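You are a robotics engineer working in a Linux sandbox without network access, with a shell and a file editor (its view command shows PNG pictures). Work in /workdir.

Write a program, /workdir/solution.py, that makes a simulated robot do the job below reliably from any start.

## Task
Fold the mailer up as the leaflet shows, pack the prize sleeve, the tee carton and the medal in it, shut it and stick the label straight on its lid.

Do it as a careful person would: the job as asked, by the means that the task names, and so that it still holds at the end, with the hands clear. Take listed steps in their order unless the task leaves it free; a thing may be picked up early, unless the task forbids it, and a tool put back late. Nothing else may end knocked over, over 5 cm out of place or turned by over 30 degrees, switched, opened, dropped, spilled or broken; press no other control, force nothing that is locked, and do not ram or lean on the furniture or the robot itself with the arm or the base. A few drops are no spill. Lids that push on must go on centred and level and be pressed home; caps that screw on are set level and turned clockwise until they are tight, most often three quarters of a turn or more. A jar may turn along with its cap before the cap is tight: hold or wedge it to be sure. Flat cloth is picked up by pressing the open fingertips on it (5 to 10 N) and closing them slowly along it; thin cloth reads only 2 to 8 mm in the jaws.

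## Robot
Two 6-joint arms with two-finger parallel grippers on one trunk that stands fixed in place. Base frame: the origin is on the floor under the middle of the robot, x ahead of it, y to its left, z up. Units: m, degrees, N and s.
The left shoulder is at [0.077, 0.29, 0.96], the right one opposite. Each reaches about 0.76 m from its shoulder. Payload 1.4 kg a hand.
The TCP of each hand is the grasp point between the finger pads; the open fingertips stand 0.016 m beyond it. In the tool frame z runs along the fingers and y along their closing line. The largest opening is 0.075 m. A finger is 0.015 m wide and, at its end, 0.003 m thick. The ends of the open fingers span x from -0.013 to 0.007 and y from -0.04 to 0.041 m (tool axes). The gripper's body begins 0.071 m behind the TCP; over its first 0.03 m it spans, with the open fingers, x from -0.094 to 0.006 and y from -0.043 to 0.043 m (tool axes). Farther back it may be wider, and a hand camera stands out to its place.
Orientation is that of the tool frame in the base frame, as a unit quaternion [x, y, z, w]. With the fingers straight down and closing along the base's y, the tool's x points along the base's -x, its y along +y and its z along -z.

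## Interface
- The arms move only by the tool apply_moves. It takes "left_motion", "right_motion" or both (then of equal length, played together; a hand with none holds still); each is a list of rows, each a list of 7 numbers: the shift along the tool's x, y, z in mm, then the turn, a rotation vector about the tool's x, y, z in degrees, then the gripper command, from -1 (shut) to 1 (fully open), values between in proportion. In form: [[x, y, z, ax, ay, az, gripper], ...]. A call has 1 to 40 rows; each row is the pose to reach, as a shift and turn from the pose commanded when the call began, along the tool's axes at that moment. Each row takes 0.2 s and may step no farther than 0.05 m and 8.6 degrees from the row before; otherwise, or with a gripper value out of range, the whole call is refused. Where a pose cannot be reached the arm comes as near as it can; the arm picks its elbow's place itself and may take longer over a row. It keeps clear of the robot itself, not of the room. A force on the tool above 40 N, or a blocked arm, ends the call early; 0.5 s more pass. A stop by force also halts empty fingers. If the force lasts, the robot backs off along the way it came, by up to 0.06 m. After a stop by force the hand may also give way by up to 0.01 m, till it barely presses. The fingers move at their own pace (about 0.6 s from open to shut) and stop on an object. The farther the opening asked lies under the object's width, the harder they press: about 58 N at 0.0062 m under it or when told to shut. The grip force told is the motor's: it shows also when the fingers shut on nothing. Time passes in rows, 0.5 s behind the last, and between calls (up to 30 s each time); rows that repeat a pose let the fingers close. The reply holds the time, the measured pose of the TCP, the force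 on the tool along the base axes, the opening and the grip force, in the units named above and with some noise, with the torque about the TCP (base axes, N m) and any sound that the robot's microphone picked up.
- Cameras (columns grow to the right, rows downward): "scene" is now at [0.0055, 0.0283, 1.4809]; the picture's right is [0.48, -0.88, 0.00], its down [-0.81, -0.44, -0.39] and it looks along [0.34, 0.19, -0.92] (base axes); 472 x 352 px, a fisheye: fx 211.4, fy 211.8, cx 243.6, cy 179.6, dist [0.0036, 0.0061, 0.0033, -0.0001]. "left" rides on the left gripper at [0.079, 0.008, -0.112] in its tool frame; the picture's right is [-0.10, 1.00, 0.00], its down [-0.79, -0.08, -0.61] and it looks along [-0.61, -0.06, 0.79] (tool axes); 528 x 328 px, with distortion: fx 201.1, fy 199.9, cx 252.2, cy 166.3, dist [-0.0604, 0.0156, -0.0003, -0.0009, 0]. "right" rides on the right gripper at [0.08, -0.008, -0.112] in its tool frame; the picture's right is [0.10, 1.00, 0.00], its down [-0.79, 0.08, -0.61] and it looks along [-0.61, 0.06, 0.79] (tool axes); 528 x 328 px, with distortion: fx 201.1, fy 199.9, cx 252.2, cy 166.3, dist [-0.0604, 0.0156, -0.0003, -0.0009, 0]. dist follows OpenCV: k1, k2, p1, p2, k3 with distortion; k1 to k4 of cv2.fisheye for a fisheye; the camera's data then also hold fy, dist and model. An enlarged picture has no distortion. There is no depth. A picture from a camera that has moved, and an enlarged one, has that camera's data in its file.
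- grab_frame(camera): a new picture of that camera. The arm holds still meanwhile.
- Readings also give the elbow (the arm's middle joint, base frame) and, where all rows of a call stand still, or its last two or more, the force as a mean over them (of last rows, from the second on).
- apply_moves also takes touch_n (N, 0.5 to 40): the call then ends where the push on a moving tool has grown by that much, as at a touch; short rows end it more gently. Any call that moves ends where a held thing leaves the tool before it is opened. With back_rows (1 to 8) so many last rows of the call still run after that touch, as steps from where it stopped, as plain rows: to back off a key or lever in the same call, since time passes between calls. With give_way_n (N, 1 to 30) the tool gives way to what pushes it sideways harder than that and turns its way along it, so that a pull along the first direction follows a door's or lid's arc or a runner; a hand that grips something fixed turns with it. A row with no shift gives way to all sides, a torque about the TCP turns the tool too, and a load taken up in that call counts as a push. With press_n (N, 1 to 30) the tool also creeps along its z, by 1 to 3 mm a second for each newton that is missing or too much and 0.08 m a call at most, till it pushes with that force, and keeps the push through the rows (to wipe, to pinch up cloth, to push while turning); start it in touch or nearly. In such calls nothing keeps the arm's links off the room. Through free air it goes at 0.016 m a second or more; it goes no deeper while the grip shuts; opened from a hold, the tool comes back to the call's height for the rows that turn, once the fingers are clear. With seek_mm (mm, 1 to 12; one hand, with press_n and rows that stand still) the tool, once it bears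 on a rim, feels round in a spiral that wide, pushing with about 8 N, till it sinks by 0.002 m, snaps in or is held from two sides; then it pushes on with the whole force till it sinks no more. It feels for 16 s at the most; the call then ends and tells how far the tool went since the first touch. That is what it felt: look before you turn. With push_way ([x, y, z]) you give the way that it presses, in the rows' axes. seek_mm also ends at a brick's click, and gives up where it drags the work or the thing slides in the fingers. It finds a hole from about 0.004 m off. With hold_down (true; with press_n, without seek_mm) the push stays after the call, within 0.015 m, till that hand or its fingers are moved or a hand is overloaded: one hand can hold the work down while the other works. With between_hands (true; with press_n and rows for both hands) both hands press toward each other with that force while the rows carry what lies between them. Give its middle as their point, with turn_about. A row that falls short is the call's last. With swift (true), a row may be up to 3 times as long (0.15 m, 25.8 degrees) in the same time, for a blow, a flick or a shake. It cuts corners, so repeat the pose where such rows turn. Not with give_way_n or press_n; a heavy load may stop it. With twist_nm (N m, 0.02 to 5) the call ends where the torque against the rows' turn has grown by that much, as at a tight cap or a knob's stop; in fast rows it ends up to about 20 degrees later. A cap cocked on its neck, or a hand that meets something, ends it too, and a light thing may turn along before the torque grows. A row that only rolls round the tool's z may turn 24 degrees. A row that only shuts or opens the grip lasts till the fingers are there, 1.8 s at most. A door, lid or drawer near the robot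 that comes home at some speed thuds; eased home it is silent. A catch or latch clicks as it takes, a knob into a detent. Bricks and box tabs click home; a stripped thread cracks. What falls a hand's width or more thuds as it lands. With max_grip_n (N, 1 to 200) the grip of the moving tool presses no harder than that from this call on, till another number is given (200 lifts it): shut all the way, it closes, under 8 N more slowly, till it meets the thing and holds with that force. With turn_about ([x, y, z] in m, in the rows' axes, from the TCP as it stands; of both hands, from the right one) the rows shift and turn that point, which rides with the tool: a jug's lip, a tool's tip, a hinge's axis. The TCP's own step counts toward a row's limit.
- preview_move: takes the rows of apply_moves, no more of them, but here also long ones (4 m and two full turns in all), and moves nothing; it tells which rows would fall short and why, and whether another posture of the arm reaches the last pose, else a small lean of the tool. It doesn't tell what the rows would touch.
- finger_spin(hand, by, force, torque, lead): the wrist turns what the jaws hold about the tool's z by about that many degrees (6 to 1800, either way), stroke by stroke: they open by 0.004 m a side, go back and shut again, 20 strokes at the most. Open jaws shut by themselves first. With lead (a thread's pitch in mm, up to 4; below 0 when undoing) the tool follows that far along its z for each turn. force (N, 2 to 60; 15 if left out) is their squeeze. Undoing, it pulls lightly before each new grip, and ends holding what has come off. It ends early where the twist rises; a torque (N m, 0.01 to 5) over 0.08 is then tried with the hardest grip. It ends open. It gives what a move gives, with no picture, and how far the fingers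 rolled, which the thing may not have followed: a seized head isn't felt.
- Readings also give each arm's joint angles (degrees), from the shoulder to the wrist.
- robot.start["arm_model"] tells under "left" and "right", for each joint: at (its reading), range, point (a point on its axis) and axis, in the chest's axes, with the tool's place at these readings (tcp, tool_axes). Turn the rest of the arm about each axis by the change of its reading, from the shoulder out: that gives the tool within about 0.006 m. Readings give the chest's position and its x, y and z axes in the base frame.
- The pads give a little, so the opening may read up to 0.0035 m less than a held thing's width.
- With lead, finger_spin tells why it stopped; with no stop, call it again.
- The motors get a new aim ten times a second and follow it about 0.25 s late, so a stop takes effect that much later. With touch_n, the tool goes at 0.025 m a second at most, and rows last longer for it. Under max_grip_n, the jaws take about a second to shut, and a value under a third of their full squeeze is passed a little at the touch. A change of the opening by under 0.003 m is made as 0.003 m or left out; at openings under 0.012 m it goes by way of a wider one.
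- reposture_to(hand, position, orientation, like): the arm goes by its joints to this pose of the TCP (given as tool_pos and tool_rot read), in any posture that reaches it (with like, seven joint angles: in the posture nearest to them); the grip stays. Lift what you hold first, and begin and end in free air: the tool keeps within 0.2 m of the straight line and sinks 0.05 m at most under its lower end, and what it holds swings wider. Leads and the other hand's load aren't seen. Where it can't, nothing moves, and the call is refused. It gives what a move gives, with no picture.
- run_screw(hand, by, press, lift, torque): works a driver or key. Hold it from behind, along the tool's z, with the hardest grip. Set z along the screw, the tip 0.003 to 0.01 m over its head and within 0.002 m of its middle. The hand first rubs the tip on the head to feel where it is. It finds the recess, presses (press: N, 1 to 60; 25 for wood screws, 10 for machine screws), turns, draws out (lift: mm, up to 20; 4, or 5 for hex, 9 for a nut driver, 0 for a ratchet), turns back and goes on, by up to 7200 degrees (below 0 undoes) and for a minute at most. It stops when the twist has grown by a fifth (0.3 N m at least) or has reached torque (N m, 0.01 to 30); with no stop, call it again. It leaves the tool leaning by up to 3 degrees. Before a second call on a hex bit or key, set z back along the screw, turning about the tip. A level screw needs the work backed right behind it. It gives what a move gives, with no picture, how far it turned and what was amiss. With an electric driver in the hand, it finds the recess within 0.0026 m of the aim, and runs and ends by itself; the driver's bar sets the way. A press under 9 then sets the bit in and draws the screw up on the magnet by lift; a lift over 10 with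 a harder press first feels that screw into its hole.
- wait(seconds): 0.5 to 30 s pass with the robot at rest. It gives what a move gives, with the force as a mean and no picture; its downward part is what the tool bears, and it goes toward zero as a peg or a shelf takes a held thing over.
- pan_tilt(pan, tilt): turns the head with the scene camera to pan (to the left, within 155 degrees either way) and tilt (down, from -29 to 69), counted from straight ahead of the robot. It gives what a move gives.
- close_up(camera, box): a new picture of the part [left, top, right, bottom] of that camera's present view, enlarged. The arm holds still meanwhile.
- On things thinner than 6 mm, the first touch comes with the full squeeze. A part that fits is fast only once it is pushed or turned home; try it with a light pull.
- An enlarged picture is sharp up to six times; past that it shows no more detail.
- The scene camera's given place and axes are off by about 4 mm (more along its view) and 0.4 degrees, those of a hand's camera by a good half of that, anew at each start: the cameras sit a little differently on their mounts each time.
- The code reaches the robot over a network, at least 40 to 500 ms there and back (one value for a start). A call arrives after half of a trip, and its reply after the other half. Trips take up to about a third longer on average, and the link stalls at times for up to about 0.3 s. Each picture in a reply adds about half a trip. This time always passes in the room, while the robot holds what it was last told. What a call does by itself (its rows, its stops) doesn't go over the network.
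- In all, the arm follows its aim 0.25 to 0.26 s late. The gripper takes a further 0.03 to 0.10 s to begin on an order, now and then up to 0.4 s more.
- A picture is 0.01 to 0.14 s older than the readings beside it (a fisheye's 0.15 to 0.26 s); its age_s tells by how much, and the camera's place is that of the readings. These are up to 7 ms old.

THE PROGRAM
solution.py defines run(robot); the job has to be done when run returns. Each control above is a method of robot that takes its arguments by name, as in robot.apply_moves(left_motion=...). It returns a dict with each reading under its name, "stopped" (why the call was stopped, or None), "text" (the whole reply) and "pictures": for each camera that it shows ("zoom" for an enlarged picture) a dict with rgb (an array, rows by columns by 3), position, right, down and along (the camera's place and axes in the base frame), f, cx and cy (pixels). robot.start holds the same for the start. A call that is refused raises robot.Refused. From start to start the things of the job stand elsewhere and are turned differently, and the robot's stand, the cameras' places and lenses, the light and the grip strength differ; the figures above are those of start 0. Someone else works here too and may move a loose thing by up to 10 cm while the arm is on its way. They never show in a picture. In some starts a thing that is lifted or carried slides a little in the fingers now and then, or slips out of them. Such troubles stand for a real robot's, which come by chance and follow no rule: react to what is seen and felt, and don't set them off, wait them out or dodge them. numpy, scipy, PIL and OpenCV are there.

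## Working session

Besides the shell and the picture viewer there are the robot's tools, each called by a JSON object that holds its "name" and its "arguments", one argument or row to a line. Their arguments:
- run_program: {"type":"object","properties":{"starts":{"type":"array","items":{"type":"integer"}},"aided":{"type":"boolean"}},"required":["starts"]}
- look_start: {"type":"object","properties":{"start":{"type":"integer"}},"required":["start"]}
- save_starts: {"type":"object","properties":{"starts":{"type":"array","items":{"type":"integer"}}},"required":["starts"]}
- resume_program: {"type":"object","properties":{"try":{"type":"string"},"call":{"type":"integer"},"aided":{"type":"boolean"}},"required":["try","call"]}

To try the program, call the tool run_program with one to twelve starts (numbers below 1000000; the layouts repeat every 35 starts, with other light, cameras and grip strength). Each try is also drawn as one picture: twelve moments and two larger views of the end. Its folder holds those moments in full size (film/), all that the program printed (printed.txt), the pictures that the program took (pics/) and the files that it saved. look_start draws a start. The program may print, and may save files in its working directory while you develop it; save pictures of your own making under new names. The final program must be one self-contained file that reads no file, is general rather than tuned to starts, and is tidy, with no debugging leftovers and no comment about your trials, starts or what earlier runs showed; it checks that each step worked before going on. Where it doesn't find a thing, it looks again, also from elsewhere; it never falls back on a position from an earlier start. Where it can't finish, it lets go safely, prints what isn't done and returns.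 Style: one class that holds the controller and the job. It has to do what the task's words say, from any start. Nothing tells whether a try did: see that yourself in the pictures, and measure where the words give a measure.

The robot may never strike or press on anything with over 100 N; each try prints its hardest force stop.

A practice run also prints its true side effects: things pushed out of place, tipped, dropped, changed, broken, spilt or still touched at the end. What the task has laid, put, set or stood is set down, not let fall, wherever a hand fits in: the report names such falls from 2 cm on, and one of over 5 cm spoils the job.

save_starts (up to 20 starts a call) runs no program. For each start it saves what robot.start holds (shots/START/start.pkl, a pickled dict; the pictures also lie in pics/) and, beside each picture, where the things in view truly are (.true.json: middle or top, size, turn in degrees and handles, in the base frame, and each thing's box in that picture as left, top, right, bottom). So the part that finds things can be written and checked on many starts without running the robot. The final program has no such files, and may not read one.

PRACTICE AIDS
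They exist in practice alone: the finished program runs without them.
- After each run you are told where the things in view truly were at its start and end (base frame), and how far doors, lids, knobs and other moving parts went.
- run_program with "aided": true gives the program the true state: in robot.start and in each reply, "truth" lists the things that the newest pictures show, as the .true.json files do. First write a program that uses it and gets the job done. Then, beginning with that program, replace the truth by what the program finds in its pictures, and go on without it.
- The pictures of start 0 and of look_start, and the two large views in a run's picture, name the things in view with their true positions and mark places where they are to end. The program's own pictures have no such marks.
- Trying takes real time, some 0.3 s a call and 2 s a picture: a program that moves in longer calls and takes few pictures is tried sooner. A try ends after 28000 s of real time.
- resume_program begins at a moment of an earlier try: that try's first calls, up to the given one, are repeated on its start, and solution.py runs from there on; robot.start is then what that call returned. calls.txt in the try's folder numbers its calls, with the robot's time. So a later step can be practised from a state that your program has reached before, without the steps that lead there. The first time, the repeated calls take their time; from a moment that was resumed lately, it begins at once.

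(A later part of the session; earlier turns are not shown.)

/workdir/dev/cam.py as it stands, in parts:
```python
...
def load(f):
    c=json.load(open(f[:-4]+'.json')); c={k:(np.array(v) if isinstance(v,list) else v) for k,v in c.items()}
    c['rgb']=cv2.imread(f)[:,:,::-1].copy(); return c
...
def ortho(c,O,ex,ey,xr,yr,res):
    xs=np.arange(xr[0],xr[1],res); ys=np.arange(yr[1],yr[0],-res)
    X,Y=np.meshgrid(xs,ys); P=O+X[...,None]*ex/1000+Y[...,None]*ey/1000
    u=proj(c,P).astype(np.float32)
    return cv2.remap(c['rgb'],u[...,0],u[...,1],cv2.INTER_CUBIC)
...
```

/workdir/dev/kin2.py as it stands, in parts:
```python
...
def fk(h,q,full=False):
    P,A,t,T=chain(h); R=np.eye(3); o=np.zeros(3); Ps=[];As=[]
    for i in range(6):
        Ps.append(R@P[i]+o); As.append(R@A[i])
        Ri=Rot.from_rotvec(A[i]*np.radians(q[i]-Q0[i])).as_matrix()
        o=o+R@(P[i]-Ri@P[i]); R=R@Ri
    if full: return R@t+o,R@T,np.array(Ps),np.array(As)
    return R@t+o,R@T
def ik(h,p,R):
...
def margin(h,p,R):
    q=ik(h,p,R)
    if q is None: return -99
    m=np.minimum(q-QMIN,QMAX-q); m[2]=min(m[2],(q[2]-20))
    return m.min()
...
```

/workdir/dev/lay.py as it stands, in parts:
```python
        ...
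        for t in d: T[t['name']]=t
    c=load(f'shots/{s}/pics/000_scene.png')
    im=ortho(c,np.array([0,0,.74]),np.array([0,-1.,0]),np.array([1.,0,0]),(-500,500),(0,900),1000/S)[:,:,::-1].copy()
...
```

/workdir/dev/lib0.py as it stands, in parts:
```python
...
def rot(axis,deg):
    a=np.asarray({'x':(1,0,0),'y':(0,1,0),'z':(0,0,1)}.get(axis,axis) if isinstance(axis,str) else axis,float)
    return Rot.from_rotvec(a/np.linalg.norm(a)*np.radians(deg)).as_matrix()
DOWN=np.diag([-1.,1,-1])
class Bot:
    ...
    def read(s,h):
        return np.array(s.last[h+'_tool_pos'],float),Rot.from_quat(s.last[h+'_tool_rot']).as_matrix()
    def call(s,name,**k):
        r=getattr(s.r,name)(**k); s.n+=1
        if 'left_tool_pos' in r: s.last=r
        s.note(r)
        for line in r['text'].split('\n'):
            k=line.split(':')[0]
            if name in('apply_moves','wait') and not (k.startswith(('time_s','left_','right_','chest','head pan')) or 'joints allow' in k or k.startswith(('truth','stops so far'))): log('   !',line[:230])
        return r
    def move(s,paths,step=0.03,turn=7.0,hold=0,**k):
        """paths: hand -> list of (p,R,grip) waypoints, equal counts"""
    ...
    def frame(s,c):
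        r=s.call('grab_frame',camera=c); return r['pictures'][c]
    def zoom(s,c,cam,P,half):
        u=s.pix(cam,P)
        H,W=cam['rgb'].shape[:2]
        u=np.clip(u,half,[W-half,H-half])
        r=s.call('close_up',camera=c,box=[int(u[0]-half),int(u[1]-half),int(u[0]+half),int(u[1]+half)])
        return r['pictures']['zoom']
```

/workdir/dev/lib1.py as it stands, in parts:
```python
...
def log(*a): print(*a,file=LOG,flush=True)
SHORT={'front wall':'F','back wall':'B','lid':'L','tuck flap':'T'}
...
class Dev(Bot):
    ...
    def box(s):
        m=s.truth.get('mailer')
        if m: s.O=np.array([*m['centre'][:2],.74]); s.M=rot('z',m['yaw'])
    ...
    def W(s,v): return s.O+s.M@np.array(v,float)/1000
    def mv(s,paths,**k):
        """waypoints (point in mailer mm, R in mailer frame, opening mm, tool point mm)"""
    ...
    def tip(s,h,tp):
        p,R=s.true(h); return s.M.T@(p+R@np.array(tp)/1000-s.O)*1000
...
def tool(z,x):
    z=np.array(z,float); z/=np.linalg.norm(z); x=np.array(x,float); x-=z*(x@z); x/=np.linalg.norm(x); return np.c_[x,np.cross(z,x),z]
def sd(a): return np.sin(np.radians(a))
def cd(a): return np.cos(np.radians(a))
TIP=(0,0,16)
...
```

```bash
cd /workdir; cat > dev/lib2.py <<'E'
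SGN={'right':1,'left':-1}; OTHER={'right':'left','left':'right'}
def ori(az=0,fwd=0,side=0,yaw=0):
    """own-side orientation: camera azimuth, tip pointing away by fwd, pointing across by side"""
    return rot('z',yaw)@rot('x',fwd)@rot('y',side)@tool((0,0,-1),(cd(az),sd(az),0))
def FP(w): return (0,w/2,16)
def FM(w): return (0,-w/2,16)
class D2(Dev):
    def own(s,h,l):
        g=SGN[h]; S=np.array([g,1,1.]); T=np.array([1,g,1.])
        return [(np.array(v,float)*S,S[:,None]*R*T[None],w,np.array(tp,float)*T) for v,R,w,tp in l]
    def m(s,h,*l,**k): return s.mv({h:s.own(h,l)},**k)
    def m2(s,paths,**k): return s.mv({h:s.own(h,l) for h,l in paths.items()},**k)
    def at(s,h,tp=TIP): return s.tip(h,np.array(tp)*[1,SGN[h],1])*[SGN[h],1,1]
    def F(s,h): return s.M.T@np.array(s.last[h+'_ft_force'])*[SGN[h],1,1]
    def Tq(s,h): return s.M.T@np.array(s.last[h+'_wrist_torque'])*[1,SGN[h],SGN[h]]
    def w(s,h): return s.last[h+'_width']*1000
    def say(s,tag,h,tp=TIP): log(f'[{s.n}] {tag} {h[0]} at',s.at(h,tp),'F',s.F(h),'w',round(s.w(h),1))
    def press(s,h,xy,R,w,tp,F,z0=-8,**k):
        z=z0
        for i in range(4):
            s.m(h,((*xy,z),R,w,tp),step=0.008,hold=1,**k); f=s.F(h)[2]
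            if f>F-3 or z<=-45: break
            z=max(z-min((F-f)/0.7,14),-45)
        return z
    def ang(s,names,v=(0,0,20),half=30,cam='scene',tag=None):
        if cam=='scene':
            if s.cam is None: s.cam=s.frame('scene')
            c=s.zoom('scene',s.cam,s.W(v),half)
        else: c=s.frame(cam)
        if tag: cv2.imwrite(f'v_{s.n:03d}_{tag}.png',c['rgb'][:,:,::-1])
        T={SHORT.get(t['name'][7:]):t.get('now') for t in s.last.get('truth',[])}
        return [T.get(n) for n in names.split()]
    def park(s,*hs):
        P={}
        for h in hs:
            p,R=s.cmd[h]; g=SGN[h]
            P[h]=[(np.r_[p[:2],max(p[2],0.86)],R,None),(np.array([0.26,-0.36*g,0.97]),rot('z',g*35)@DOWN,None)]
        s.move(P,step=0.045,turn=8.4)
def pinch_front(b,h,x=55,lean=30,top=18,F=17):
    lev=-2.3; R=lambda a:ori(0,-a,lean); A=FM; B=FP
    b.m(h,((x,-112,70),R(lev),75,B(75)),((x,-112,12),R(lev),75,B(75)),hold=1,step=0.045,turn=8.4,max_grip_n=200)
    ya=-37; z=b.press(h,(x,ya),R(lev),75,A(75),F)
    for it in range(5):
        f=b.F(h); t=b.Tq(h); share=0.5+(t[0]-0.016*cd(lean)*f[1])/(0.075*f[2])
        if abs(share-0.5)<0.2: break
        lev+=np.clip((0.5-share)*1.7,-1.5,1.5)
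        b.m(h,((x,ya,z),R(lev),75,A(75)),hold=2,turn=1)
    log(f'[{b.n}] pinch z {z:.0f} lev {lev:.1f} share {share:.2f} F',b.F(h),b.at(h,A(75)),b.at(h,B(75)))
    w=63; ya-=6
    b.m(h,((x,ya,z),R(lev),w,A(w)),hold=1,step=0.002)
    b.grip[h]=-1; b.call('apply_moves',**{h+'_motion':[[0,0,0,0,0,0,-1]]},max_grip_n=10)
    b.m(h,((x,ya,z),R(lev+top),0,A(w)),turn=2)
    return x,ya,z,lev,w
E
cat > dev/mk <<'E'
#!/bin/bash
cd /workdir; cat dev/lib0.py dev/kin2.py dev/cal12.py dev/lib1.py dev/lib2.py $(for f in "$@"; do echo dev/$f.py; done) > solution.py
E
cat > dev/dry.py <<'E'
# dry run of solution.py against a stub robot: reports joint margins and refusals
import os,sys,pickle,numpy as np
from scipy.spatial.transform import Rotation as Rot
src=open('/workdir/solution.py').read(); st=pickle.load(open(f'/workdir/shots/{sys.argv[1] if len(sys.argv)>1 else 12}/start.pkl','rb'))
os.chdir('/tmp'); G={}; exec(src,G)
class R:
    class Refused(Exception): pass
    def __init__(s): s.start=st; s.s=dict(st); s.s['truth']=[]; s.s['text']=''; s.s['stopped']=None; s.n=0; s.t=0
    def apply_moves(s,**k):
        s.n+=1; s.s=dict(s.s); worst=[]
        for h in('left','right'):
            rows=k.get(h+'_motion')
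            if not rows: continue
            p=np.array(s.s[h+'_tool_pos']); R0=Rot.from_quat(s.s[h+'_tool_rot']); m=99
            for r in rows:
                p1=p+R0.apply(r[:3])/1000; R1=R0*Rot.from_rotvec(np.radians(r[3:6])); mm=G['margin'](h,p1,R1.as_matrix()); q=G['ik'](h,p1,R1.as_matrix())
                if q is not None: mm=min(mm,162-q[2])
                if mm<m: m,qq=mm,q
            if m<6: print('call',s.n,h,'margin',round(m,1),qq)
            s.s[h+'_tool_pos']=list(p1); s.s[h+'_tool_rot']=list(R1.as_quat()); s.s[h+'_width']=(r[6]+1)*0.0375
            if q is not None: s.s[h+'_joint angles']=[q[0],q[1],0,*q[2:]]
            s.s[h+'_ft_force']=[0,0,17.]; s.s[h+'_wrist_torque']=[0,0,0.]; n=len(rows)
        s.t+=n*0.2+0.7
        return s.s
    def other(s,**k):
        s.n+=1; s.t+=0.4; r=dict(s.s); r['pictures']={**st['pictures'],'zoom':st['pictures']['scene']}; return r
    def __getattr__(s,n): return s.other
r=R(); G['run'](r); print('calls',r.n,'time',round(r.t))
E
cat > dev/e17.py <<'E'
def run(robot):
    b=D2(robot); L,Rr='left','right'
    b.call('pan_tilt',pan=0,tilt=60); b.park(L,Rr)
    x,ya,z,lev,w=pinch_front(b,L)
    log('held',b.ang('F',cam=L,tag='pinch'),b.w(L))
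    R=lambda f:ori(0,f,25); B=FP(40)
    b.m(Rr,((50,-125,60),R(48),40,B),((50,-118,3),R(48),40,B),((50,-96,1),R(48),40,B),hold=1,turn=8.4); b.say('under',Rr,B)
    log(b.ang('F',cam=Rr,tag='under'))
    b.m(L,((x,ya+6,z),ori(0,-lev-6,30),75,FM(75)),turn=4)
    arc=lambda a,r:(50,-49-r*cd(a),1.4+r*sd(a))
    b.m(Rr,*[(arc(a,44),R(min(48,95-a)),40,B) for a in (15,30,45,60,75,88)],hold=1); b.say('up',Rr,B)
    log(b.ang('F',cam=Rr,tag='up'))
    b.m(Rr,(arc(60,75),R(25),40,B),((50,-110,80),R(25),0,TIP)); log('rest',b.ang('F',cam=Rr,tag='rest'))
    H=ori(-20,5,38)
    b.m(L,((x,ya,80),ori(0,0,30),75,FM(75)),((45,30,70),H,0,TIP),((45,30,12),H,0,TIP),max_grip_n=200); b.ang('F',cam=L); b.box()
    b.press(L,(45,30),H,0,TIP,20); b.say('hold',L)
    def stick(a,r=42,t=4): return (50,-49-r*cd(a)-t*sd(a),1.4+r*sd(a)-t*cd(a))
    a0=40
    for top,T in((100,0),(100,20),(125,0),(145,0),(145,20),(160,0),(175,0)):
        As=np.arange(a0-15,top+1,5.)
        b.m(Rr,(stick(As[0],70),R(25),0,TIP),*[(stick(a),R(25),0,TIP) for a in As[::2]],(stick(top),R(25),0,TIP),hold=1)
        if T: b.call('wait',seconds=T)
        f=b.F(Rr); held=b.ang('F',cam=Rr,tag=f'h{top}')
        b.m(Rr,*[(stick(a,46),R(25),0,TIP) for a in np.linspace(top,a0-15,6)],(stick(a0-15,70),R(25),0,TIP),hold=1)
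        rest=b.ang('F',cam=Rr); log(f'[{b.n}]',top,T,'held',held,'rest',rest,f); a0=min(rest[0] or a0,80)
    b.call('wait',seconds=30); log(b.ang('F',cam=Rr,tag='end'))
E
dev/mk e17; python3 dev/dry.py
```

```text
calls 53 time 80
```

{"name": "run_program", "arguments": {
  "starts": [12],
  "aided": true
}}

```text
start 12: the program ran to its end; ended at 168 s after 59 calls; force stops 3, the hardest at 48 N; side effects: none; picture: runs/028_start12/film.png
truly, at the start (base frame, m): mailer middle [0.384, 0.056, 0.741], turned -91.0 degrees; prize sleeve middle [0.609, 0.286, 0.761], turned -170.0 degrees; mailer inside top [0.388, 0.056, 0.743], turned -91.0 degrees; tee carton middle [0.455, 0.383, 0.749], turned 111.0 degrees; medal middle [0.355, -0.209, 0.749], turned -172.0 degrees; label middle [0.602, -0.17, 0.804], turned -97.0 degrees; mailer right front ear middle [0.307, -0.044, 0.741], turned to -0.0 degrees (shut 90.0, open 0.0); mailer right outer wall middle [0.383, -0.056, 0.741], turned to -0.0 degrees (shut 90.0, open 0.0); mailer right wall top middle [0.383, -0.088, 0.741], turned to -0.0 degrees (shut 90.0, open 0.0); mailer front wall middle [0.307, 0.057, 0.741], turned to 0.0 degrees (shut 90.0, open 0.0); mailer right inner wall middle [0.382, -0.119, 0.741], turned to -0.0 degrees (shut 90.0, open 0.0); mailer right back ear middle [0.459, -0.046, 0.741], turned to 0.0 degrees (shut 90.0, open 0.0); mailer left front ear middle [0.309, 0.158, 0.741], turned to -0.0 degrees (shut 90.0, open 0.0); mailer back wall middle [0.462, 0.055, 0.741], turned to -0.0 degrees (shut 90.0, open 0.0); mailer left outer wall middle [0.385, 0.168, 0.741], turned to -0.0 degrees (shut 90.0, open 0.0); mailer right lid wing middle [0.537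, -0.038, 0.741], turned to 0.0 degrees (shut 90.0, open 0.0)
truly, at the end (base frame, m): mailer middle [0.426, 0.021, 0.742], turned -91.0 degrees; prize sleeve middle [0.609, 0.286, 0.761], turned -170.0 degrees; mailer inside top [0.43, 0.021, 0.743], turned -91.0 degrees; tee carton middle [0.455, 0.383, 0.749], turned 111.0 degrees; medal middle [0.355, -0.209, 0.749], turned -172.0 degrees; label middle [0.602, -0.17, 0.804], turned -97.0 degrees; mailer left outer wall middle [0.428, 0.133, 0.742], turned to 0.0 degrees (shut 90.0, open 0.0); mailer front wall middle [0.349, 0.022, 0.745], turned to 6.1 degrees (shut 90.0, open 0.0); mailer left back ear middle [0.504, 0.121, 0.742], turned to 0.0 degrees (shut 90.0, open 0.0); mailer left wall top middle [0.429, 0.165, 0.742], turned to -0.0 degrees (shut 90.0, open 0.0); mailer right front ear middle [0.349, -0.079, 0.744], turned to 0.0 degrees (shut 90.0, open 0.0); mailer left front ear middle [0.352, 0.124, 0.744], turned to 0.1 degrees (shut 90.0, open 0.0); mailer back wall middle [0.504, 0.02, 0.742], turned to 0.0 degrees (shut 90.0, open 0.0); mailer left inner wall middle [0.429, 0.196, 0.742], turned to -0.0 degrees (shut 90.0, open 0.0); mailer left lid wing middle [0.581, 0.111, 0.742], turned to 0.0 degrees (shut 90.0, open 0.0); mailer right outer wall middle [0.424, -0.091, 0.742], turned to -0.0 degrees (shut 90.0, open 0.0)
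truly, parts that move: mailer right front ear turns from 90 (shut) to 0 (open) degrees: -0 at the start, -0 to -0 on the way, 0 at the end; mailer right outer wall turns from 90 (shut) to 0 (open) degrees: -0 at the start, -0 to 0.3 on the way, -0 at the end; mailer right wall top turns from 90 (shut) to 0 (open) degrees: -0 at the start, -0 to 0.1 on the way, 0 at the end; mailer front wall turns from 90 (shut) to 0 (open) degrees: 0 at the start, 0 to 17.8 on the way, 6.1 at the end; mailer right inner wall turns from 90 (shut) to 0 (open) degrees: -0 at the start, -0 to -0 on the way, 0 at the end; mailer right back ear turns from 90 (shut) to 0 (open) degrees: 0 at the start, 0 to 0 on the way, 0 at the end; mailer left front ear turns from 90 (shut) to 0 (open) degrees: -0 at the start, -0 to 0.1 on the way, 0.1 at the end; mailer back wall turns from 90 (shut) to 0 (open) degrees: -0 at the start, -0 to -0 on the way, 0 at the end
```

```bash
cd /workdir; dev/lg 4 400
```

```text
[10] pinch z -22 lev -5.6 share 0.79 F [10.2 -8.6 27.8] [ 50.2 -29.    1.4] [  49.5 -103.5   -6.9]
held [17.7] 65.5
   ! right hand out of reach, approached as far as the arm can: row 13 (row 13: the arm would meet the robot's body; short by 0.011 m and 2.0 degrees)
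[15] under r at [  62.9 -127.7   63.3] F [ 1.6 -0.6  0.4] w 40.0
[17.8]
   ! right hand out of reach, approached as far as the arm can: row 3 (row 3: the arm would meet the robot's body; short by 0.004 m and 0.0 degrees)
[18] up r at [ 50.8 -93.5  17.6] F [ 0.2 -0.4  1.1] w 40.0
[4.9]
rest [4.9]
[27] hold l at [32.2 44.9  1. ] F [ 4.8 -4.1 16.8] w 0.0
[31] 100 0 held [4.9] rest [4.9] [ 1.1 -0.7  0.5]
   ! stopped in row 7 (right hand): the force on the tool passed its limit at 40 N (the readings are from after the stop); the commanded pose is now the measured one
[36] 100 20 held [4.9] rest [6.1] [ 0.2 -1.   0.2]
   ! stopped in row 7 (right hand): the force on the tool passed its limit at 43 N (the readings are from after the stop); the commanded pose is now the measured one
[40] 125 0 held [6.1] rest [6.1] [-0.3 -0.1  0.4]
[44] 145 0 held [6.1] rest [6.1] [ 0.5 -1.6  0. ]
[49] 145 20 held [6.1] rest [6.1] [ 1.8 -1.3 -0.7]
[53] 160 0 held [6.1] rest [6.1] [ 0.1 -0.6  0.8]
   ! stopped in row 8 (right hand): the force on the tool passed its limit at 48 N (the readings are from after the stop); the commanded pose is now the measured one
[57] 175 0 held [6.1] rest [6.1] [ 1.3 -1.4  0.7]
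[6.1]
```

View /workdir/t.png

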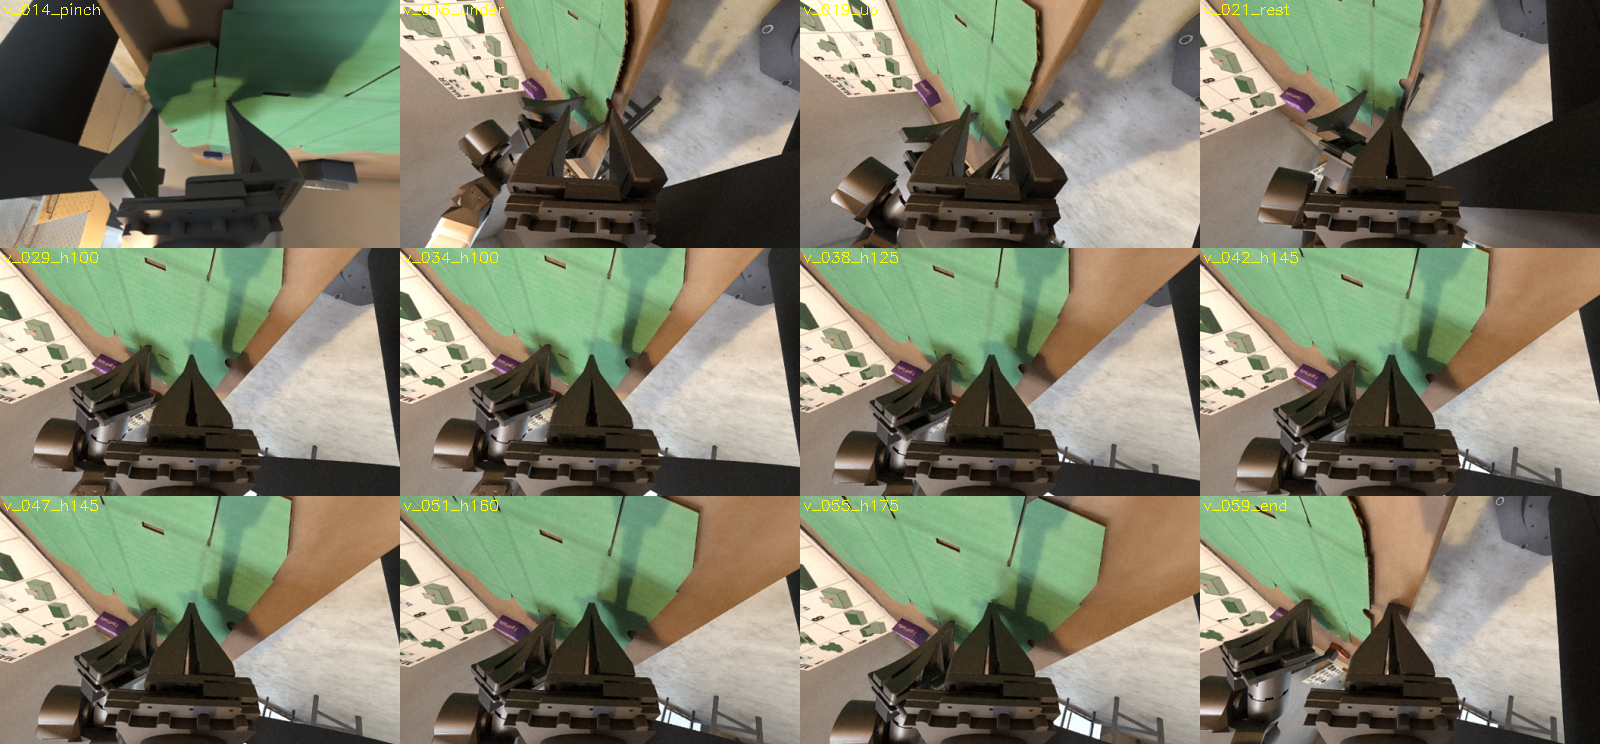

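```bash
cd /workdir; cat > dev/lay2.py <<'E'
import sys,json,pickle; sys.path.insert(0,'dev')
from cam import *
ims=[]
for s in range(35):
    c=load(f'shots/{s}/pics/000_scene.png')
    im=ortho(c,np.array([0,0,.74]),np.array([0,-1.,0]),np.array([1.,0,0]),(-520,520),(100,950),4.0)
    im=im[:,:,::-1].copy()
    for x in (300,500,700): cv2.line(im,(0,int((950-x)/4)),(8,int((950-x)/4)),(255,255,255))
    cv2.line(im,(130,200),(130,213),(255,255,255))
    cv2.putText(im,str(s),(10,14),0,0.5,(0,255,255),1); ims.append(im)
ims.append(im*0)
cv2.imwrite('t.png',np.vstack([np.hstack(ims[i:i+6]) for i in range(0,36,6)]))
E
python3 dev/lay2.py; cat dev/lay.py | head -40
```

```text
import sys,json,glob; sys.path.insert(0,'dev')
from cam import *
exec(open('dev/lib0.py').read())
HALF=[(0,-106),(80,-106),(99.5,-102.5),(124,-88),(124,-52),(140.3,-50.3),(201,-43.3),(201,43.3),(140.3,50.3),(124,52),(124,88),(99.5,102.5),(72,106),(119,148),(119,177),(72,194),(66.5,228),(43,251.5),(0,251.5)]
OUT=np.array(HALF+[(-x,y) for x,y in HALF[::-1]])/1000
ims=[]; S=250
for s in range(35):
    T={}
    for f in glob.glob(f'shots/{s}/pics/*.true.json'):
        d=json.load(open(f)); d=d if isinstance(d,list) else d.get('things',d)
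        for t in d: T[t['name']]=t
    c=load(f'shots/{s}/pics/000_scene.png')
    im=ortho(c,np.array([0,0,.74]),np.array([0,-1.,0]),np.array([1.,0,0]),(-500,500),(0,900),1000/S)[:,:,::-1].copy()
    px=lambda P:np.int32(np.c_[(0.5-P[:,1])*S,(0.9-P[:,0])*S]*8)
    for n,col in (('mailer',(0,255,0)),('prize sleeve',(255,0,255)),('tee carton',(0,128,255)),('medal',(255,128,0)),('label',(255,255,255))):
        if n not in T: continue
        t=T[n]; R=rot('z',t['yaw'])[:2,:2]; o=np.array(t['centre'][:2])
        P=OUT if n=='mailer' else np.array([(-1,-1),(1,-1),(1,1),(-1,1)])*np.array(t['size'][:2])/2
        cv2.polylines(im,[px(P@R.T+o)],True,col,1,cv2.LINE_AA,3)
    for y in (.3,-.3): cv2.circle(im,tuple(px(np.array([[.06,y]]))[0]),int(.5*S*8),(0,255,255),1,cv2.LINE_AA,3)
    cv2.putText(im,str(s),(2,14),0,.5,(0,0,255),2); ims.append(im)
cv2.imwrite('t.png',np.vstack([np.hstack(ims[i:i+7]) for i in range(0,35,7)]))
```

View /workdir/t.png

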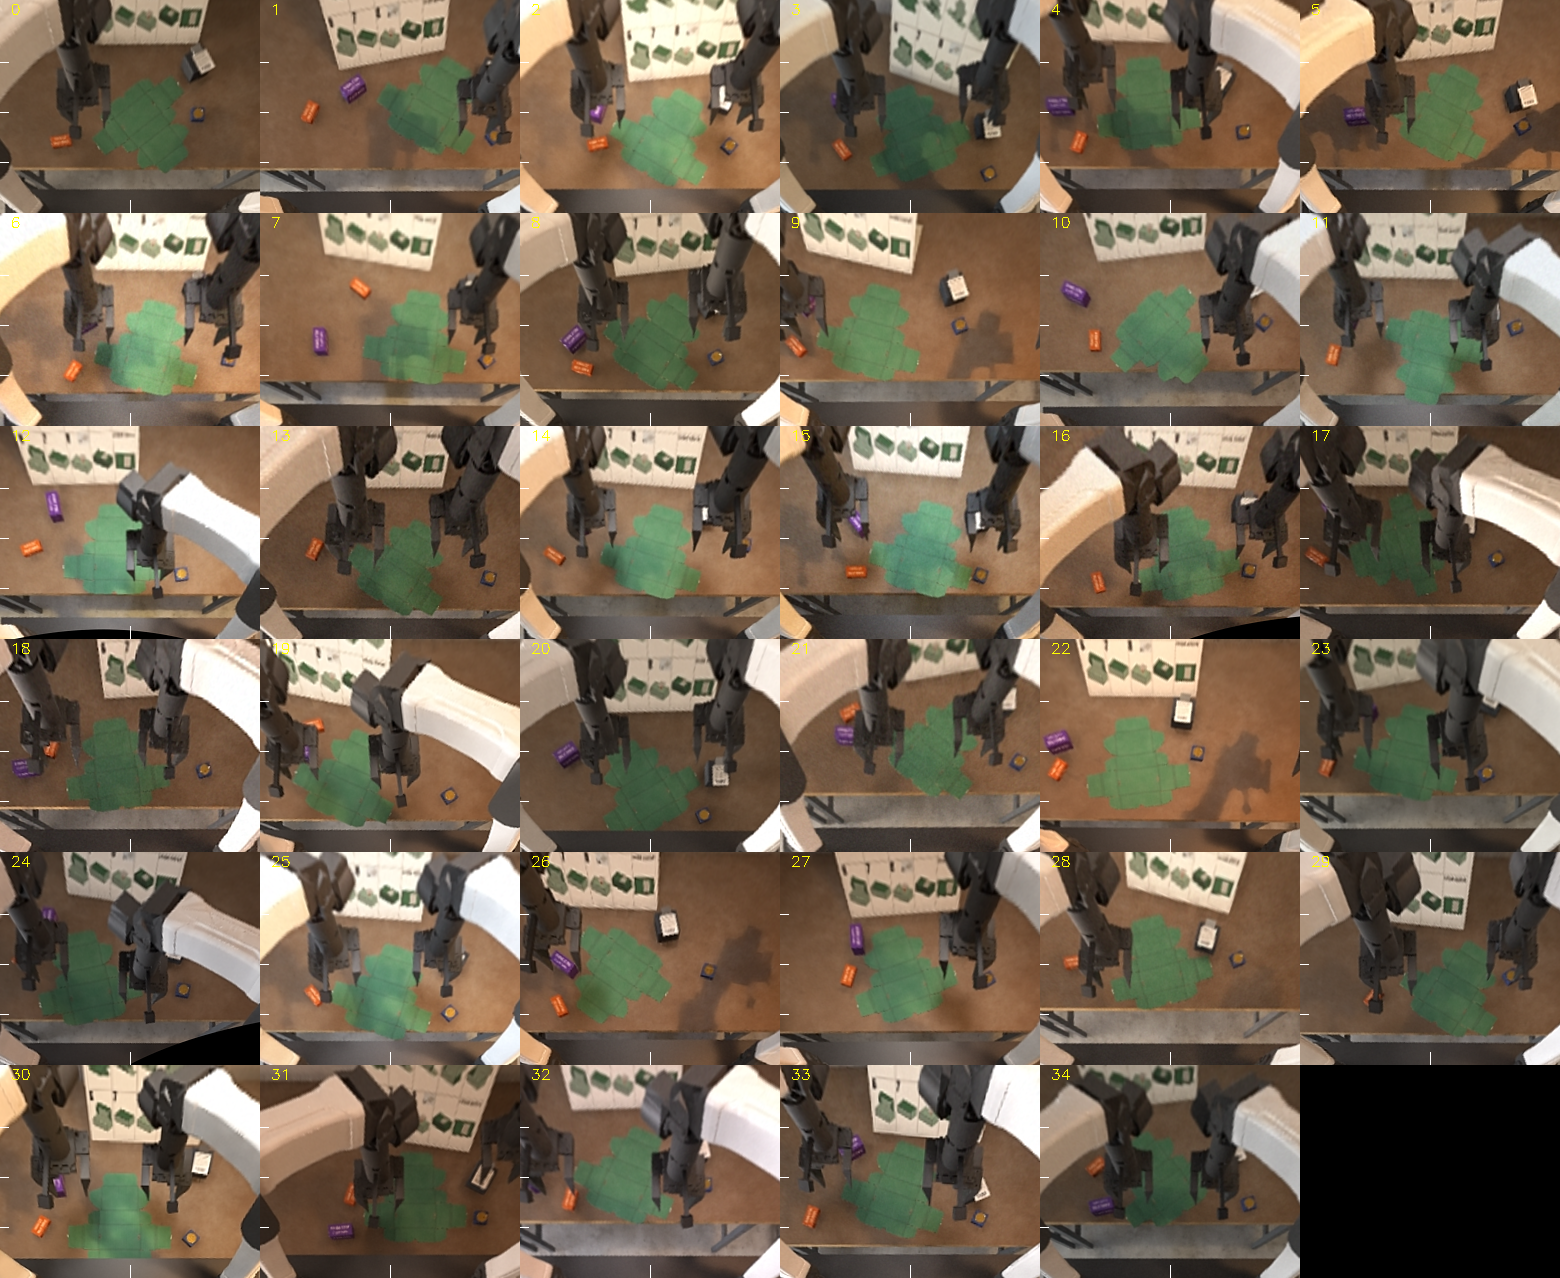

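```bash
cd /workdir; python3 - <<'E'
import re
s=open('dev/lib2.py').read()
s=s.replace("class D2(Dev):\n","class D2(Dev):\n    REC=[]\n    def move(s,paths,**k):\n        r=super().move(paths,**k)\n        for h in paths: s.REC.append((s.n,h,s.cmd[h],s.read(h),r[h+'_ft_force'],r[h+'_wrist_torque']))\n        pickle.dump(s.REC,open('rec.pkl','wb')); return r\n")
open('dev/lib2.py','w').write(s)
E
cat > dev/e18.py <<'E'
def run(robot):
    b=D2(robot); L,Rr='left','right'
    b.park(L,Rr)
    for R,xy in((ori(0,0,30),(150,110)),(ori(-60,30,10),(150,80)),(ori(0,0,0),(150,0))):
        b.m2({h:[((*xy,60),R,0,TIP),((*xy,4),R,0,TIP)] for h in(L,Rr)},turn=8.4)
        for d in((0,0,-8),(0,0,-16),(4,0,-22),(0,5,-22),(-4,-5,-22),(0,0,-10),(0,0,30)):
            b.m2({h:[(np.array([*xy,0])+d,R,0,TIP)] for h in(L,Rr)},step=0.008,hold=2); b.say('p',L); b.say('p',Rr)
    # where the body stops the arm
    for h in(L,Rr): b.park(h)
    h=Rr; p0,R0=b.cmd[h]; out=[]
    for x in(0.24,0.28,0.32,0.36):
      for y in(-0.1,0,0.08):
        for side in(0,20,40):
          for f in (15,30,45,60):
            R=rot('z',-90)@ori(0,f,side); p=np.array([x,y,0.76])
            if margin(h,p,R)<1: continue
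            r=robot.preview_move(right_motion=[[*map(float,R0.T@(p+[.1,0,.1]-p0)*1000),*map(float,np.degrees(Rot.from_matrix(R0.T@R).as_rotvec())),0],[*map(float,R0.T@(p-p0)*1000),*map(float,np.degrees(Rot.from_matrix(R0.T@R).as_rotvec())),0]])
            out.append((p,R,r['text']))
    pickle.dump(out,open('prev.pkl','wb'))
E
dev/mk e18
```

```text
(no output)
```

{"name": "run_program", "arguments": {
  "starts": [12],
  "aided": true
}}

```text
start 12: the program ran to its end; ended at 70 s after 161 calls; force stops 0; side effects: none; picture: runs/029_start12/film.png
truly, at the start (base frame, m): mailer middle [0.384, 0.056, 0.741], turned -91.0 degrees; prize sleeve middle [0.609, 0.286, 0.761], turned -170.0 degrees; mailer inside top [0.388, 0.056, 0.743], turned -91.0 degrees; tee carton middle [0.455, 0.383, 0.749], turned 111.0 degrees; medal middle [0.355, -0.209, 0.749], turned -172.0 degrees; label middle [0.602, -0.17, 0.804], turned -97.0 degrees; mailer right front ear middle [0.307, -0.044, 0.741], turned to -0.0 degrees (shut 90.0, open 0.0); mailer right outer wall middle [0.383, -0.056, 0.741], turned to -0.0 degrees (shut 90.0, open 0.0); mailer right wall top middle [0.383, -0.088, 0.741], turned to -0.0 degrees (shut 90.0, open 0.0); mailer front wall middle [0.307, 0.057, 0.741], turned to 0.0 degrees (shut 90.0, open 0.0); mailer right inner wall middle [0.382, -0.119, 0.741], turned to -0.0 degrees (shut 90.0, open 0.0); mailer right back ear middle [0.459, -0.046, 0.741], turned to 0.0 degrees (shut 90.0, open 0.0); mailer left front ear middle [0.309, 0.158, 0.741], turned to -0.0 degrees (shut 90.0, open 0.0); mailer back wall middle [0.462, 0.055, 0.741], turned to -0.0 degrees (shut 90.0, open 0.0); mailer left outer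 wall middle [0.385, 0.168, 0.741], turned to -0.0 degrees (shut 90.0, open 0.0); mailer right lid wing middle [0.537, -0.038, 0.741], turned to 0.0 degrees (shut 90.0, open 0.0)
truly, at the end (base frame, m): mailer middle [0.384, 0.056, 0.742], turned -91.0 degrees; prize sleeve middle [0.609, 0.286, 0.761], turned -170.0 degrees; mailer inside top [0.388, 0.056, 0.743], turned -91.0 degrees; tee carton middle [0.455, 0.383, 0.749], turned 111.0 degrees; medal middle [0.355, -0.209, 0.749], turned -172.0 degrees; label middle [0.602, -0.17, 0.804], turned -97.0 degrees; mailer left inner wall middle [0.386, 0.231, 0.742], turned to 0.1 degrees (shut 90.0, open 0.0); mailer left wall top middle [0.386, 0.2, 0.742], turned to -0.1 degrees (shut 90.0, open 0.0); mailer left front ear middle [0.309, 0.158, 0.742], turned to 0.0 degrees (shut 90.0, open 0.0); mailer left outer wall middle [0.385, 0.168, 0.742], turned to 0.0 degrees (shut 90.0, open 0.0); mailer right inner wall middle [0.382, -0.119, 0.742], turned to 0.1 degrees (shut 90.0, open 0.0); mailer left back ear middle [0.461, 0.156, 0.742], turned to 0.0 degrees (shut 90.0, open 0.0); mailer right wall top middle [0.383, -0.088, 0.742], turned to -0.1 degrees (shut 90.0, open 0.0); mailer front wall middle [0.307, 0.057, 0.742], turned to 0.0 degrees (shut 90.0, open 0.0); mailer right front ear middle [0.307, -0.044, 0.742], turned to -0.0 degrees (shut 90.0, open 0.0); mailer right outer wall middle [0.383, -0.056, 0.742], turned to 0.0 degrees (shut 90.0, open 0.0)
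truly, parts that move: mailer right front ear turns from 90 (shut) to 0 (open) degrees: -0 at the start, -0 to -0 on the way, -0 at the end; mailer right outer wall turns from 90 (shut) to 0 (open) degrees: -0 at the start, -0 to -0 on the way, 0 at the end; mailer right wall top turns from 90 (shut) to 0 (open) degrees: -0 at the start, -0.1 to -0 on the way, -0.1 at the end; mailer front wall turns from 90 (shut) to 0 (open) degrees: 0 at the start, 0 to 0 on the way, 0 at the end; mailer right inner wall turns from 90 (shut) to 0 (open) degrees: -0 at the start, -0 to 0.1 on the way, 0.1 at the end; mailer right back ear turns from 90 (shut) to 0 (open) degrees: 0 at the start, 0 to 0 on the way, 0 at the end; mailer left front ear turns from 90 (shut) to 0 (open) degrees: -0 at the start, -0 to -0 on the way, 0 at the end; mailer back wall turns from 90 (shut) to 0 (open) degrees: -0 at the start, -0 to -0 on the way, -0 at the end
```

```bash
cd /workdir; dev/lg | tail -22; cat > dev/kfit.py <<'E'
import os,sys,glob; d=sorted(glob.glob('/workdir/runs/*'))[-1]; os.chdir('/tmp')
for f in('lib0','kin2','cal12'): exec(open(f'/workdir/dev/{f}.py').read())
np.set_printoptions(precision=2,suppress=True,linewidth=200)
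L=pickle.load(open(d+'/rec.pkl','rb'))
for hh in('left','right'):
    D=[];T=[]
    for n,h,c,r,F,Tq in L:
        if h!=hh: continue
        q=ik(h,*r); qc=ik(h,*c); p,R,Ps,As=fk(h,q,True); J=np.vstack([np.cross(As,p-Ps).T,As.T])
        D.append(np.radians(q-qc)); T.append(J.T@np.r_[F,Tq])
    D,T=np.array(D),np.array(T)
    for j in range(6):
        w=np.linalg.lstsq(np.c_[D[:,j],np.ones(len(D))],T[:,j],rcond=None)[0]; print(hh,j,w,np.std(T[:,j]-w[0]*D[:,j]-w[1]).round(2),np.std(T[:,j]).round(2))
P=pickle.load(open(d+'/prev.pkl','rb')); import collections
print(collections.Counter(t[:110] for p,R,t in P).most_common(3))
for p,R,t in P:
    q=ik('right',p,R); _,_,Ps,As=fk('right',q,True)
    if 'body' in t or np.hypot(*Ps[3][:2])<0.16: print(p,'BODY' if 'body' in t else '    ',q.round(),Ps[3],Ps[4],np.hypot(*Ps[3][:2]).round(3),np.hypot(*Ps[4][:2]).round(3))
E
python3 dev/kfit.py
```

```text
[14] p l at [150.4  81.   -2. ] F [  2.9 -11.3  20. ] w 0.0
[14] p r at [151.3  81.7   2.6] F [  4.6 -11.   18.4] w 0.0
[15] p l at [148.8  80.3  -1.8] F [ 2.2 -7.7 17.9] w 0.0
[15] p r at [149.2  80.2   2.9] F [ 4.3 -8.3 17.5] w 0.0
[16] p l at [150.8  80.8  -1. ] F [ 0.5 -4.4  7.3] w 0.0
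[16] p r at [151.2  81.2   3.9] F [ 1.9 -4.8 10. ] w 0.0
[17] p l at [151.5  77.7  25.7] F [ 0.4 -0.  -1.2] w 0.0
[17] p r at [151.7  77.7  26. ] F [0.2 0.2 0.5] w 0.0
[19] p l at [149.4   0.3  -1.4] F [-0.1 -0.9  3.1] w 0.0
[19] p r at [149.2   0.6   4.1] F [ 1.2 -1.7  4.6] w 0.0
[20] p l at [149.8   0.4  -1.9] F [-0.4 -2.7  8.4] w 0.0
[20] p r at [149.7   0.9   3.7] F [-0.7 -1.8  8.8] w 0.0
[21] p l at [150.9   0.8  -2.1] F [-0.5 -1.8 12.3] w 0.0
[21] p r at [149.9   1.    3.3] F [-0.7 -1.7 13.1] w 0.0
[22] p l at [150.7   0.9  -2.2] F [ 0.3 -3.8 13.4] w 0.0
[22] p r at [150.    1.2   3.2] F [ 0.1 -3.5 11.6] w 0.0
[23] p l at [148.8  -0.   -2.3] F [-0.5  0.  12.9] w 0.0
[23] p r at [147.7  -0.3   3.3] F [-0.5 -1.3 12.9] w 0.0
[24] p l at [150.6   0.5  -1.9] F [-0.3 -2.   6.6] w 0.0
[24] p r at [150.    1.1   4.3] F [-1.1 -0.3  6.9] w 0.0
[25] p l at [151.6  -3.2  26.6] F [ 0.3 -0.3 -0.1] w 0.0
[25] p r at [152.   -1.5  26.2] F [ 1.  -0.9 -1.1] w 0.0
left 0 [76.84 -0.01] 0.26 0.41
left 1 [71.98 -0.06] 0.66 1.79
left 2 [67.38 -0.09] 0.35 0.63
left 3 [9.61 0.11] 0.26 0.37
left 4 [6.02 0.05] 0.13 0.14
left 5 [6.85 0.04] 0.05 0.06
right 0 [71.34  0.1 ] 0.25 0.43
right 1 [74.59  0.07] 0.66 1.96
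right 2 [66.46 -0.19] 0.39 0.74
right 3 [9.93 0.  ] 0.24 0.38
right 4 [8.57 0.03] 0.13 0.15
right 5 [6.48 0.01] 0.03 0.06
[('every row is in reach', 83), ("right hand would fall short: row 2 (row 2: the arm would meet the robot's body; short by 0.016 m and 0.0 degre", 8), ("right hand would fall short: row 2 (row 2: the arm would meet the robot's body; short by 0.078 m and 0.0 degre", 7)]
[ 0.24 -0.1   0.76] BODY [ 68.  25. 141.   2. 118. -25.] [ 0.15 -0.07  0.98] [ 0.16 -0.06  0.9 ] 0.167 0.167
[ 0.24 -0.1   0.76] BODY [ 76.  30. 145.  -9. 133. -20.] [ 0.12 -0.07  0.95] [ 0.12 -0.06  0.88] 0.139 0.135
[ 0.24 -0.1   0.76] BODY [ 82.  39. 145. -19. 149. -16.] [ 0.09 -0.07  0.91] [ 0.1  -0.06  0.84] 0.119 0.111
[ 0.24 -0.1   0.76] BODY [ 63.  17. 161. -30. 105. -37.] [ 0.14 -0.15  0.97] [ 0.15 -0.12  0.91] 0.203 0.193
[ 0.24 -0.1   0.76] BODY [ 72.  29. 165. -52. 122. -37.] [ 0.1  -0.16  0.94] [ 0.12 -0.12  0.88] 0.191 0.166
[ 0.24 -0.1   0.76] BODY [ 80.  48. 165. -78. 138. -42.] [ 0.08 -0.17  0.9 ] [ 0.09 -0.12  0.85] 0.187 0.147
[0.24 0.   0.76] BODY [ 74.  38. 115.  18. 119. -18.] [0.15 0.03 0.98] [0.16 0.04 0.9 ] 0.157 0.163
[0.24 0.   0.76] BODY [ 80.  41. 118.  11. 134. -14.] [0.12 0.03 0.95] [0.12 0.04 0.88] 0.124 0.13
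[0.24 0.   0.76] BODY [ 84.  47. 118.   4. 149. -12.] [0.09 0.03 0.92] [0.1  0.04 0.84] 0.1 0.106
[0.24 0.   0.76] BODY [ 72.  28. 138. -15. 110. -29.] [ 0.14 -0.05  0.97] [ 0.15 -0.02  0.91] 0.151 0.155
[0.24 0.   0.76] BODY [ 78.  34. 141. -30. 126. -32.] [ 0.11 -0.06  0.94] [ 0.12 -0.02  0.88] 0.124 0.12
[0.24 0.   0.76] BODY [ 84.  44. 142. -49. 140. -39.] [ 0.09 -0.07  0.9 ] [ 0.09 -0.02  0.85] 0.108 0.093
[0.24 0.   0.76] BODY [ 66.  29. 154. -51.  95. -38.] [ 0.14 -0.12  0.94] [ 0.16 -0.07  0.89] 0.186 0.178
[0.24 0.   0.76] BODY [ 73.  39. 157. -71. 109. -44.] [ 0.11 -0.13  0.91] [ 0.13 -0.07  0.87] 0.172 0.149
[0.24 0.08 0.76] BODY [ 77.  50.  90.  32. 119. -15.] [0.15 0.11 0.98] [0.16 0.12 0.9 ] 0.193 0.2
[0.24 0.08 0.76] BODY [ 82.  53.  93.  26. 134. -12.] [0.12 0.11 0.95] [0.12 0.12 0.88] 0.166 0.174
[0.24 0.08 0.76] BODY [ 85.  58.  93.  21. 150. -10.] [0.1  0.11 0.92] [0.1  0.12 0.84] 0.148 0.157
[0.24 0.08 0.76] BODY [ 75.  38. 117.  -4. 112. -26.] [0.15 0.03 0.97] [0.15 0.06 0.91] 0.148 0.167
[0.24 0.08 0.76] BODY [ 81.  42. 120. -16. 127. -29.] [0.11 0.02 0.94] [0.12 0.06 0.88] 0.115 0.135
[0.24 0.08 0.76] BODY [ 85.  49. 122. -32. 141. -37.] [0.09 0.02 0.9 ] [0.09 0.06 0.85] 0.089 0.112
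[0.24 0.08 0.76] BODY [ 72.  35. 136. -39.  99. -34.] [ 0.14 -0.05  0.94] [0.16 0.01 0.89] 0.152 0.162
[0.24 0.08 0.76] BODY [ 77.  41. 139. -54. 113. -42.] [ 0.12 -0.05  0.91] [0.13 0.01 0.87] 0.128 0.13
[0.24 0.08 0.76] BODY [ 82.  52. 138. -72. 124. -53.] [ 0.1  -0.06  0.87] [0.11 0.01 0.84] 0.112 0.105
[ 0.28 -0.1   0.76] BODY [ 67.  31. 144. -16. 131. -31.] [ 0.15 -0.08  0.95] [ 0.16 -0.06  0.88] 0.172 0.172
[ 0.28 -0.1   0.76] BODY [ 73.  41. 146. -34. 146. -32.] [ 0.13 -0.09  0.91] [ 0.14 -0.06  0.84] 0.154 0.147
[ 0.28 -0.1   0.76] BODY [ 62.  30. 162. -55. 115. -47.] [ 0.14 -0.16  0.94] [ 0.16 -0.12  0.88] 0.209 0.196
[ 0.28 -0.1   0.76] BODY [ 69.  50. 163. -86. 129. -53.] [ 0.11 -0.17  0.89] [ 0.13 -0.12  0.85] 0.203 0.175
[0.28 0.   0.76] BODY [ 73.  42. 118.   5. 133. -23.] [0.16 0.02 0.95] [0.16 0.04 0.88] 0.159 0.168
[0.28 0.   0.76] BODY [ 78.  47. 120.  -8. 148. -24.] [0.13 0.02 0.91] [0.14 0.04 0.84] 0.132 0.143
[0.28 0.   0.76] BODY [ 71.  35. 140. -34. 121. -39.] [ 0.14 -0.06  0.94] [ 0.16 -0.02  0.88] 0.155 0.16
[0.28 0.   0.76] BODY [ 76.  45. 142. -55. 135. -47.] [ 0.12 -0.07  0.89] [ 0.13 -0.02  0.85] 0.137 0.133
[0.28 0.   0.76] BODY [ 64.  40. 154. -70. 102. -49.] [ 0.14 -0.13  0.91] [ 0.17 -0.07  0.87] 0.192 0.185
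[0.28 0.08 0.76] BODY [ 76.  53.  92.  21. 133. -19.] [0.16 0.11 0.95] [0.16 0.12 0.88] 0.191 0.204
[0.28 0.08 0.76] BODY [ 80.  57.  95.  11. 148. -20.] [0.13 0.1  0.91] [0.14 0.12 0.84] 0.167 0.184
[0.28 0.08 0.76] BODY [ 75.  43. 119. -19. 123. -35.] [0.15 0.02 0.94] [0.16 0.06 0.88] 0.149 0.171
[0.28 0.08 0.76] BODY [ 79.  50. 121. -38. 137. -44.] [0.12 0.01 0.9 ] [0.13 0.06 0.85] 0.122 0.147
[0.28 0.08 0.76] BODY [ 70.  42. 136. -54. 107. -46.] [ 0.15 -0.05  0.91] [0.17 0.01 0.87] 0.158 0.17
[0.28 0.08 0.76] BODY [ 74.  52. 136. -73. 118. -57.] [ 0.13 -0.06  0.87] [0.15 0.01 0.84] 0.14 0.145
[ 0.32 -0.1   0.76] BODY [ 65.  43. 145. -44. 141. -44.] [ 0.16 -0.1   0.9 ] [ 0.18 -0.06  0.84] 0.184 0.185
[ 0.32 -0.1   0.76] BODY [ 59.  50. 159. -86. 121. -60.] [ 0.14 -0.17  0.89] [ 0.17 -0.12  0.85] 0.219 0.207
[0.32 0.   0.76] BODY [ 71.  48. 120. -17. 145. -34.] [0.16 0.01 0.91] [0.18 0.04 0.84] 0.165 0.181
[0.32 0.   0.76] BODY [ 69.  47. 139. -59. 129. -53.] [ 0.15 -0.07  0.89] [ 0.17 -0.02  0.85] 0.166 0.172
[0.32 0.08 0.76] BODY [ 75.  58.  95.   3. 147. -29.] [0.17 0.09 0.91] [0.18 0.12 0.84] 0.193 0.215
[0.32 0.08 0.76] BODY [ 73.  51. 120. -41. 133. -49.] [0.15 0.01 0.89] [0.17 0.06 0.85] 0.155 0.183
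[0.32 0.08 0.76] BODY [ 68.  53. 133. -72. 112. -60.] [ 0.16 -0.06  0.87] [0.19 0.01 0.84] 0.169 0.185
[ 0.36 -0.1   0.76] BODY [ 51.  49. 155. -83. 114. -65.] [ 0.17 -0.16  0.88] [ 0.21 -0.12  0.85] 0.238 0.241
[0.36 0.   0.76] BODY [ 62.  48. 135. -59. 124. -58.] [ 0.18 -0.07  0.89] [ 0.21 -0.02  0.85] 0.196 0.212
[0.36 0.   0.76] BODY [ 54.  53. 145. -85.  99. -66.] [ 0.19 -0.13  0.87] [ 0.23 -0.07  0.84] 0.225 0.237
[0.36 0.08 0.76] BODY [ 67.  53. 116. -42. 128. -54.] [0.19 0.01 0.89] [0.21 0.06 0.85] 0.189 0.221
[0.36 0.08 0.76] BODY [ 62.  54. 129. -70. 106. -63.] [ 0.19 -0.05  0.87] [0.23 0.01 0.84] 0.2 0.225
```

```bash
cd /workdir; cat > dev/bodyfit.py <<'E'
import os,sys,glob; os.chdir('/tmp')
for f in('lib0','kin2'): exec(open(f'/workdir/dev/{f}.py').read())
P=pickle.load(open('/workdir/runs/029_start12/prev.pkl','rb')); S=[];Y=[]
for p,R,t in P:
    if 'row 1' in t or ('body' not in t and 'every' not in t): continue
    q=ik('right',p,R); _,_,Ps,As=fk('right',q,True); u=np.linspace(0,1,8)[:,None]
    S.append(np.vstack([Ps[2]+(Ps[3]-Ps[2])*u,Ps[3]+(Ps[4]-Ps[3])*u,Ps[4]+R[:,2]*0.09*u])); Y.append('body' in t)
S=np.array(S);Y=np.array(Y); res=[]
for a in np.arange(0,.2,.01):
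 for b in np.arange(0,.25,.01):
  for zt in np.arange(.8,1.15,.02):
    d=np.linalg.norm(np.maximum(np.stack([S[...,0]-a,abs(S[...,1])-b,S[...,2]-zt],-1),0),axis=-1).min(1)
    o=np.argsort(d); e=np.cumsum(~Y[o])+Y.sum()-np.cumsum(Y[o]); k=e.argmin(); res.append((e[k],a,b,zt,d[o][k]))
res.sort(); print(len(Y),Y.sum()); [print(np.round(r,3).tolist()) for r in res[:8]]
E
python3 dev/bodyfit.py
```

```text
133 50
[0.0, 0.0, 0.07, 0.8, 0.213]
[0.0, 0.0, 0.08, 0.8, 0.209]
[0.0, 0.0, 0.08, 0.82, 0.201]
[0.0, 0.0, 0.09, 0.8, 0.209]
[0.0, 0.01, 0.07, 0.8, 0.204]
[0.0, 0.01, 0.08, 0.8, 0.2]
[0.0, 0.01, 0.08, 0.82, 0.193]
[0.0, 0.01, 0.09, 0.8, 0.2]
```

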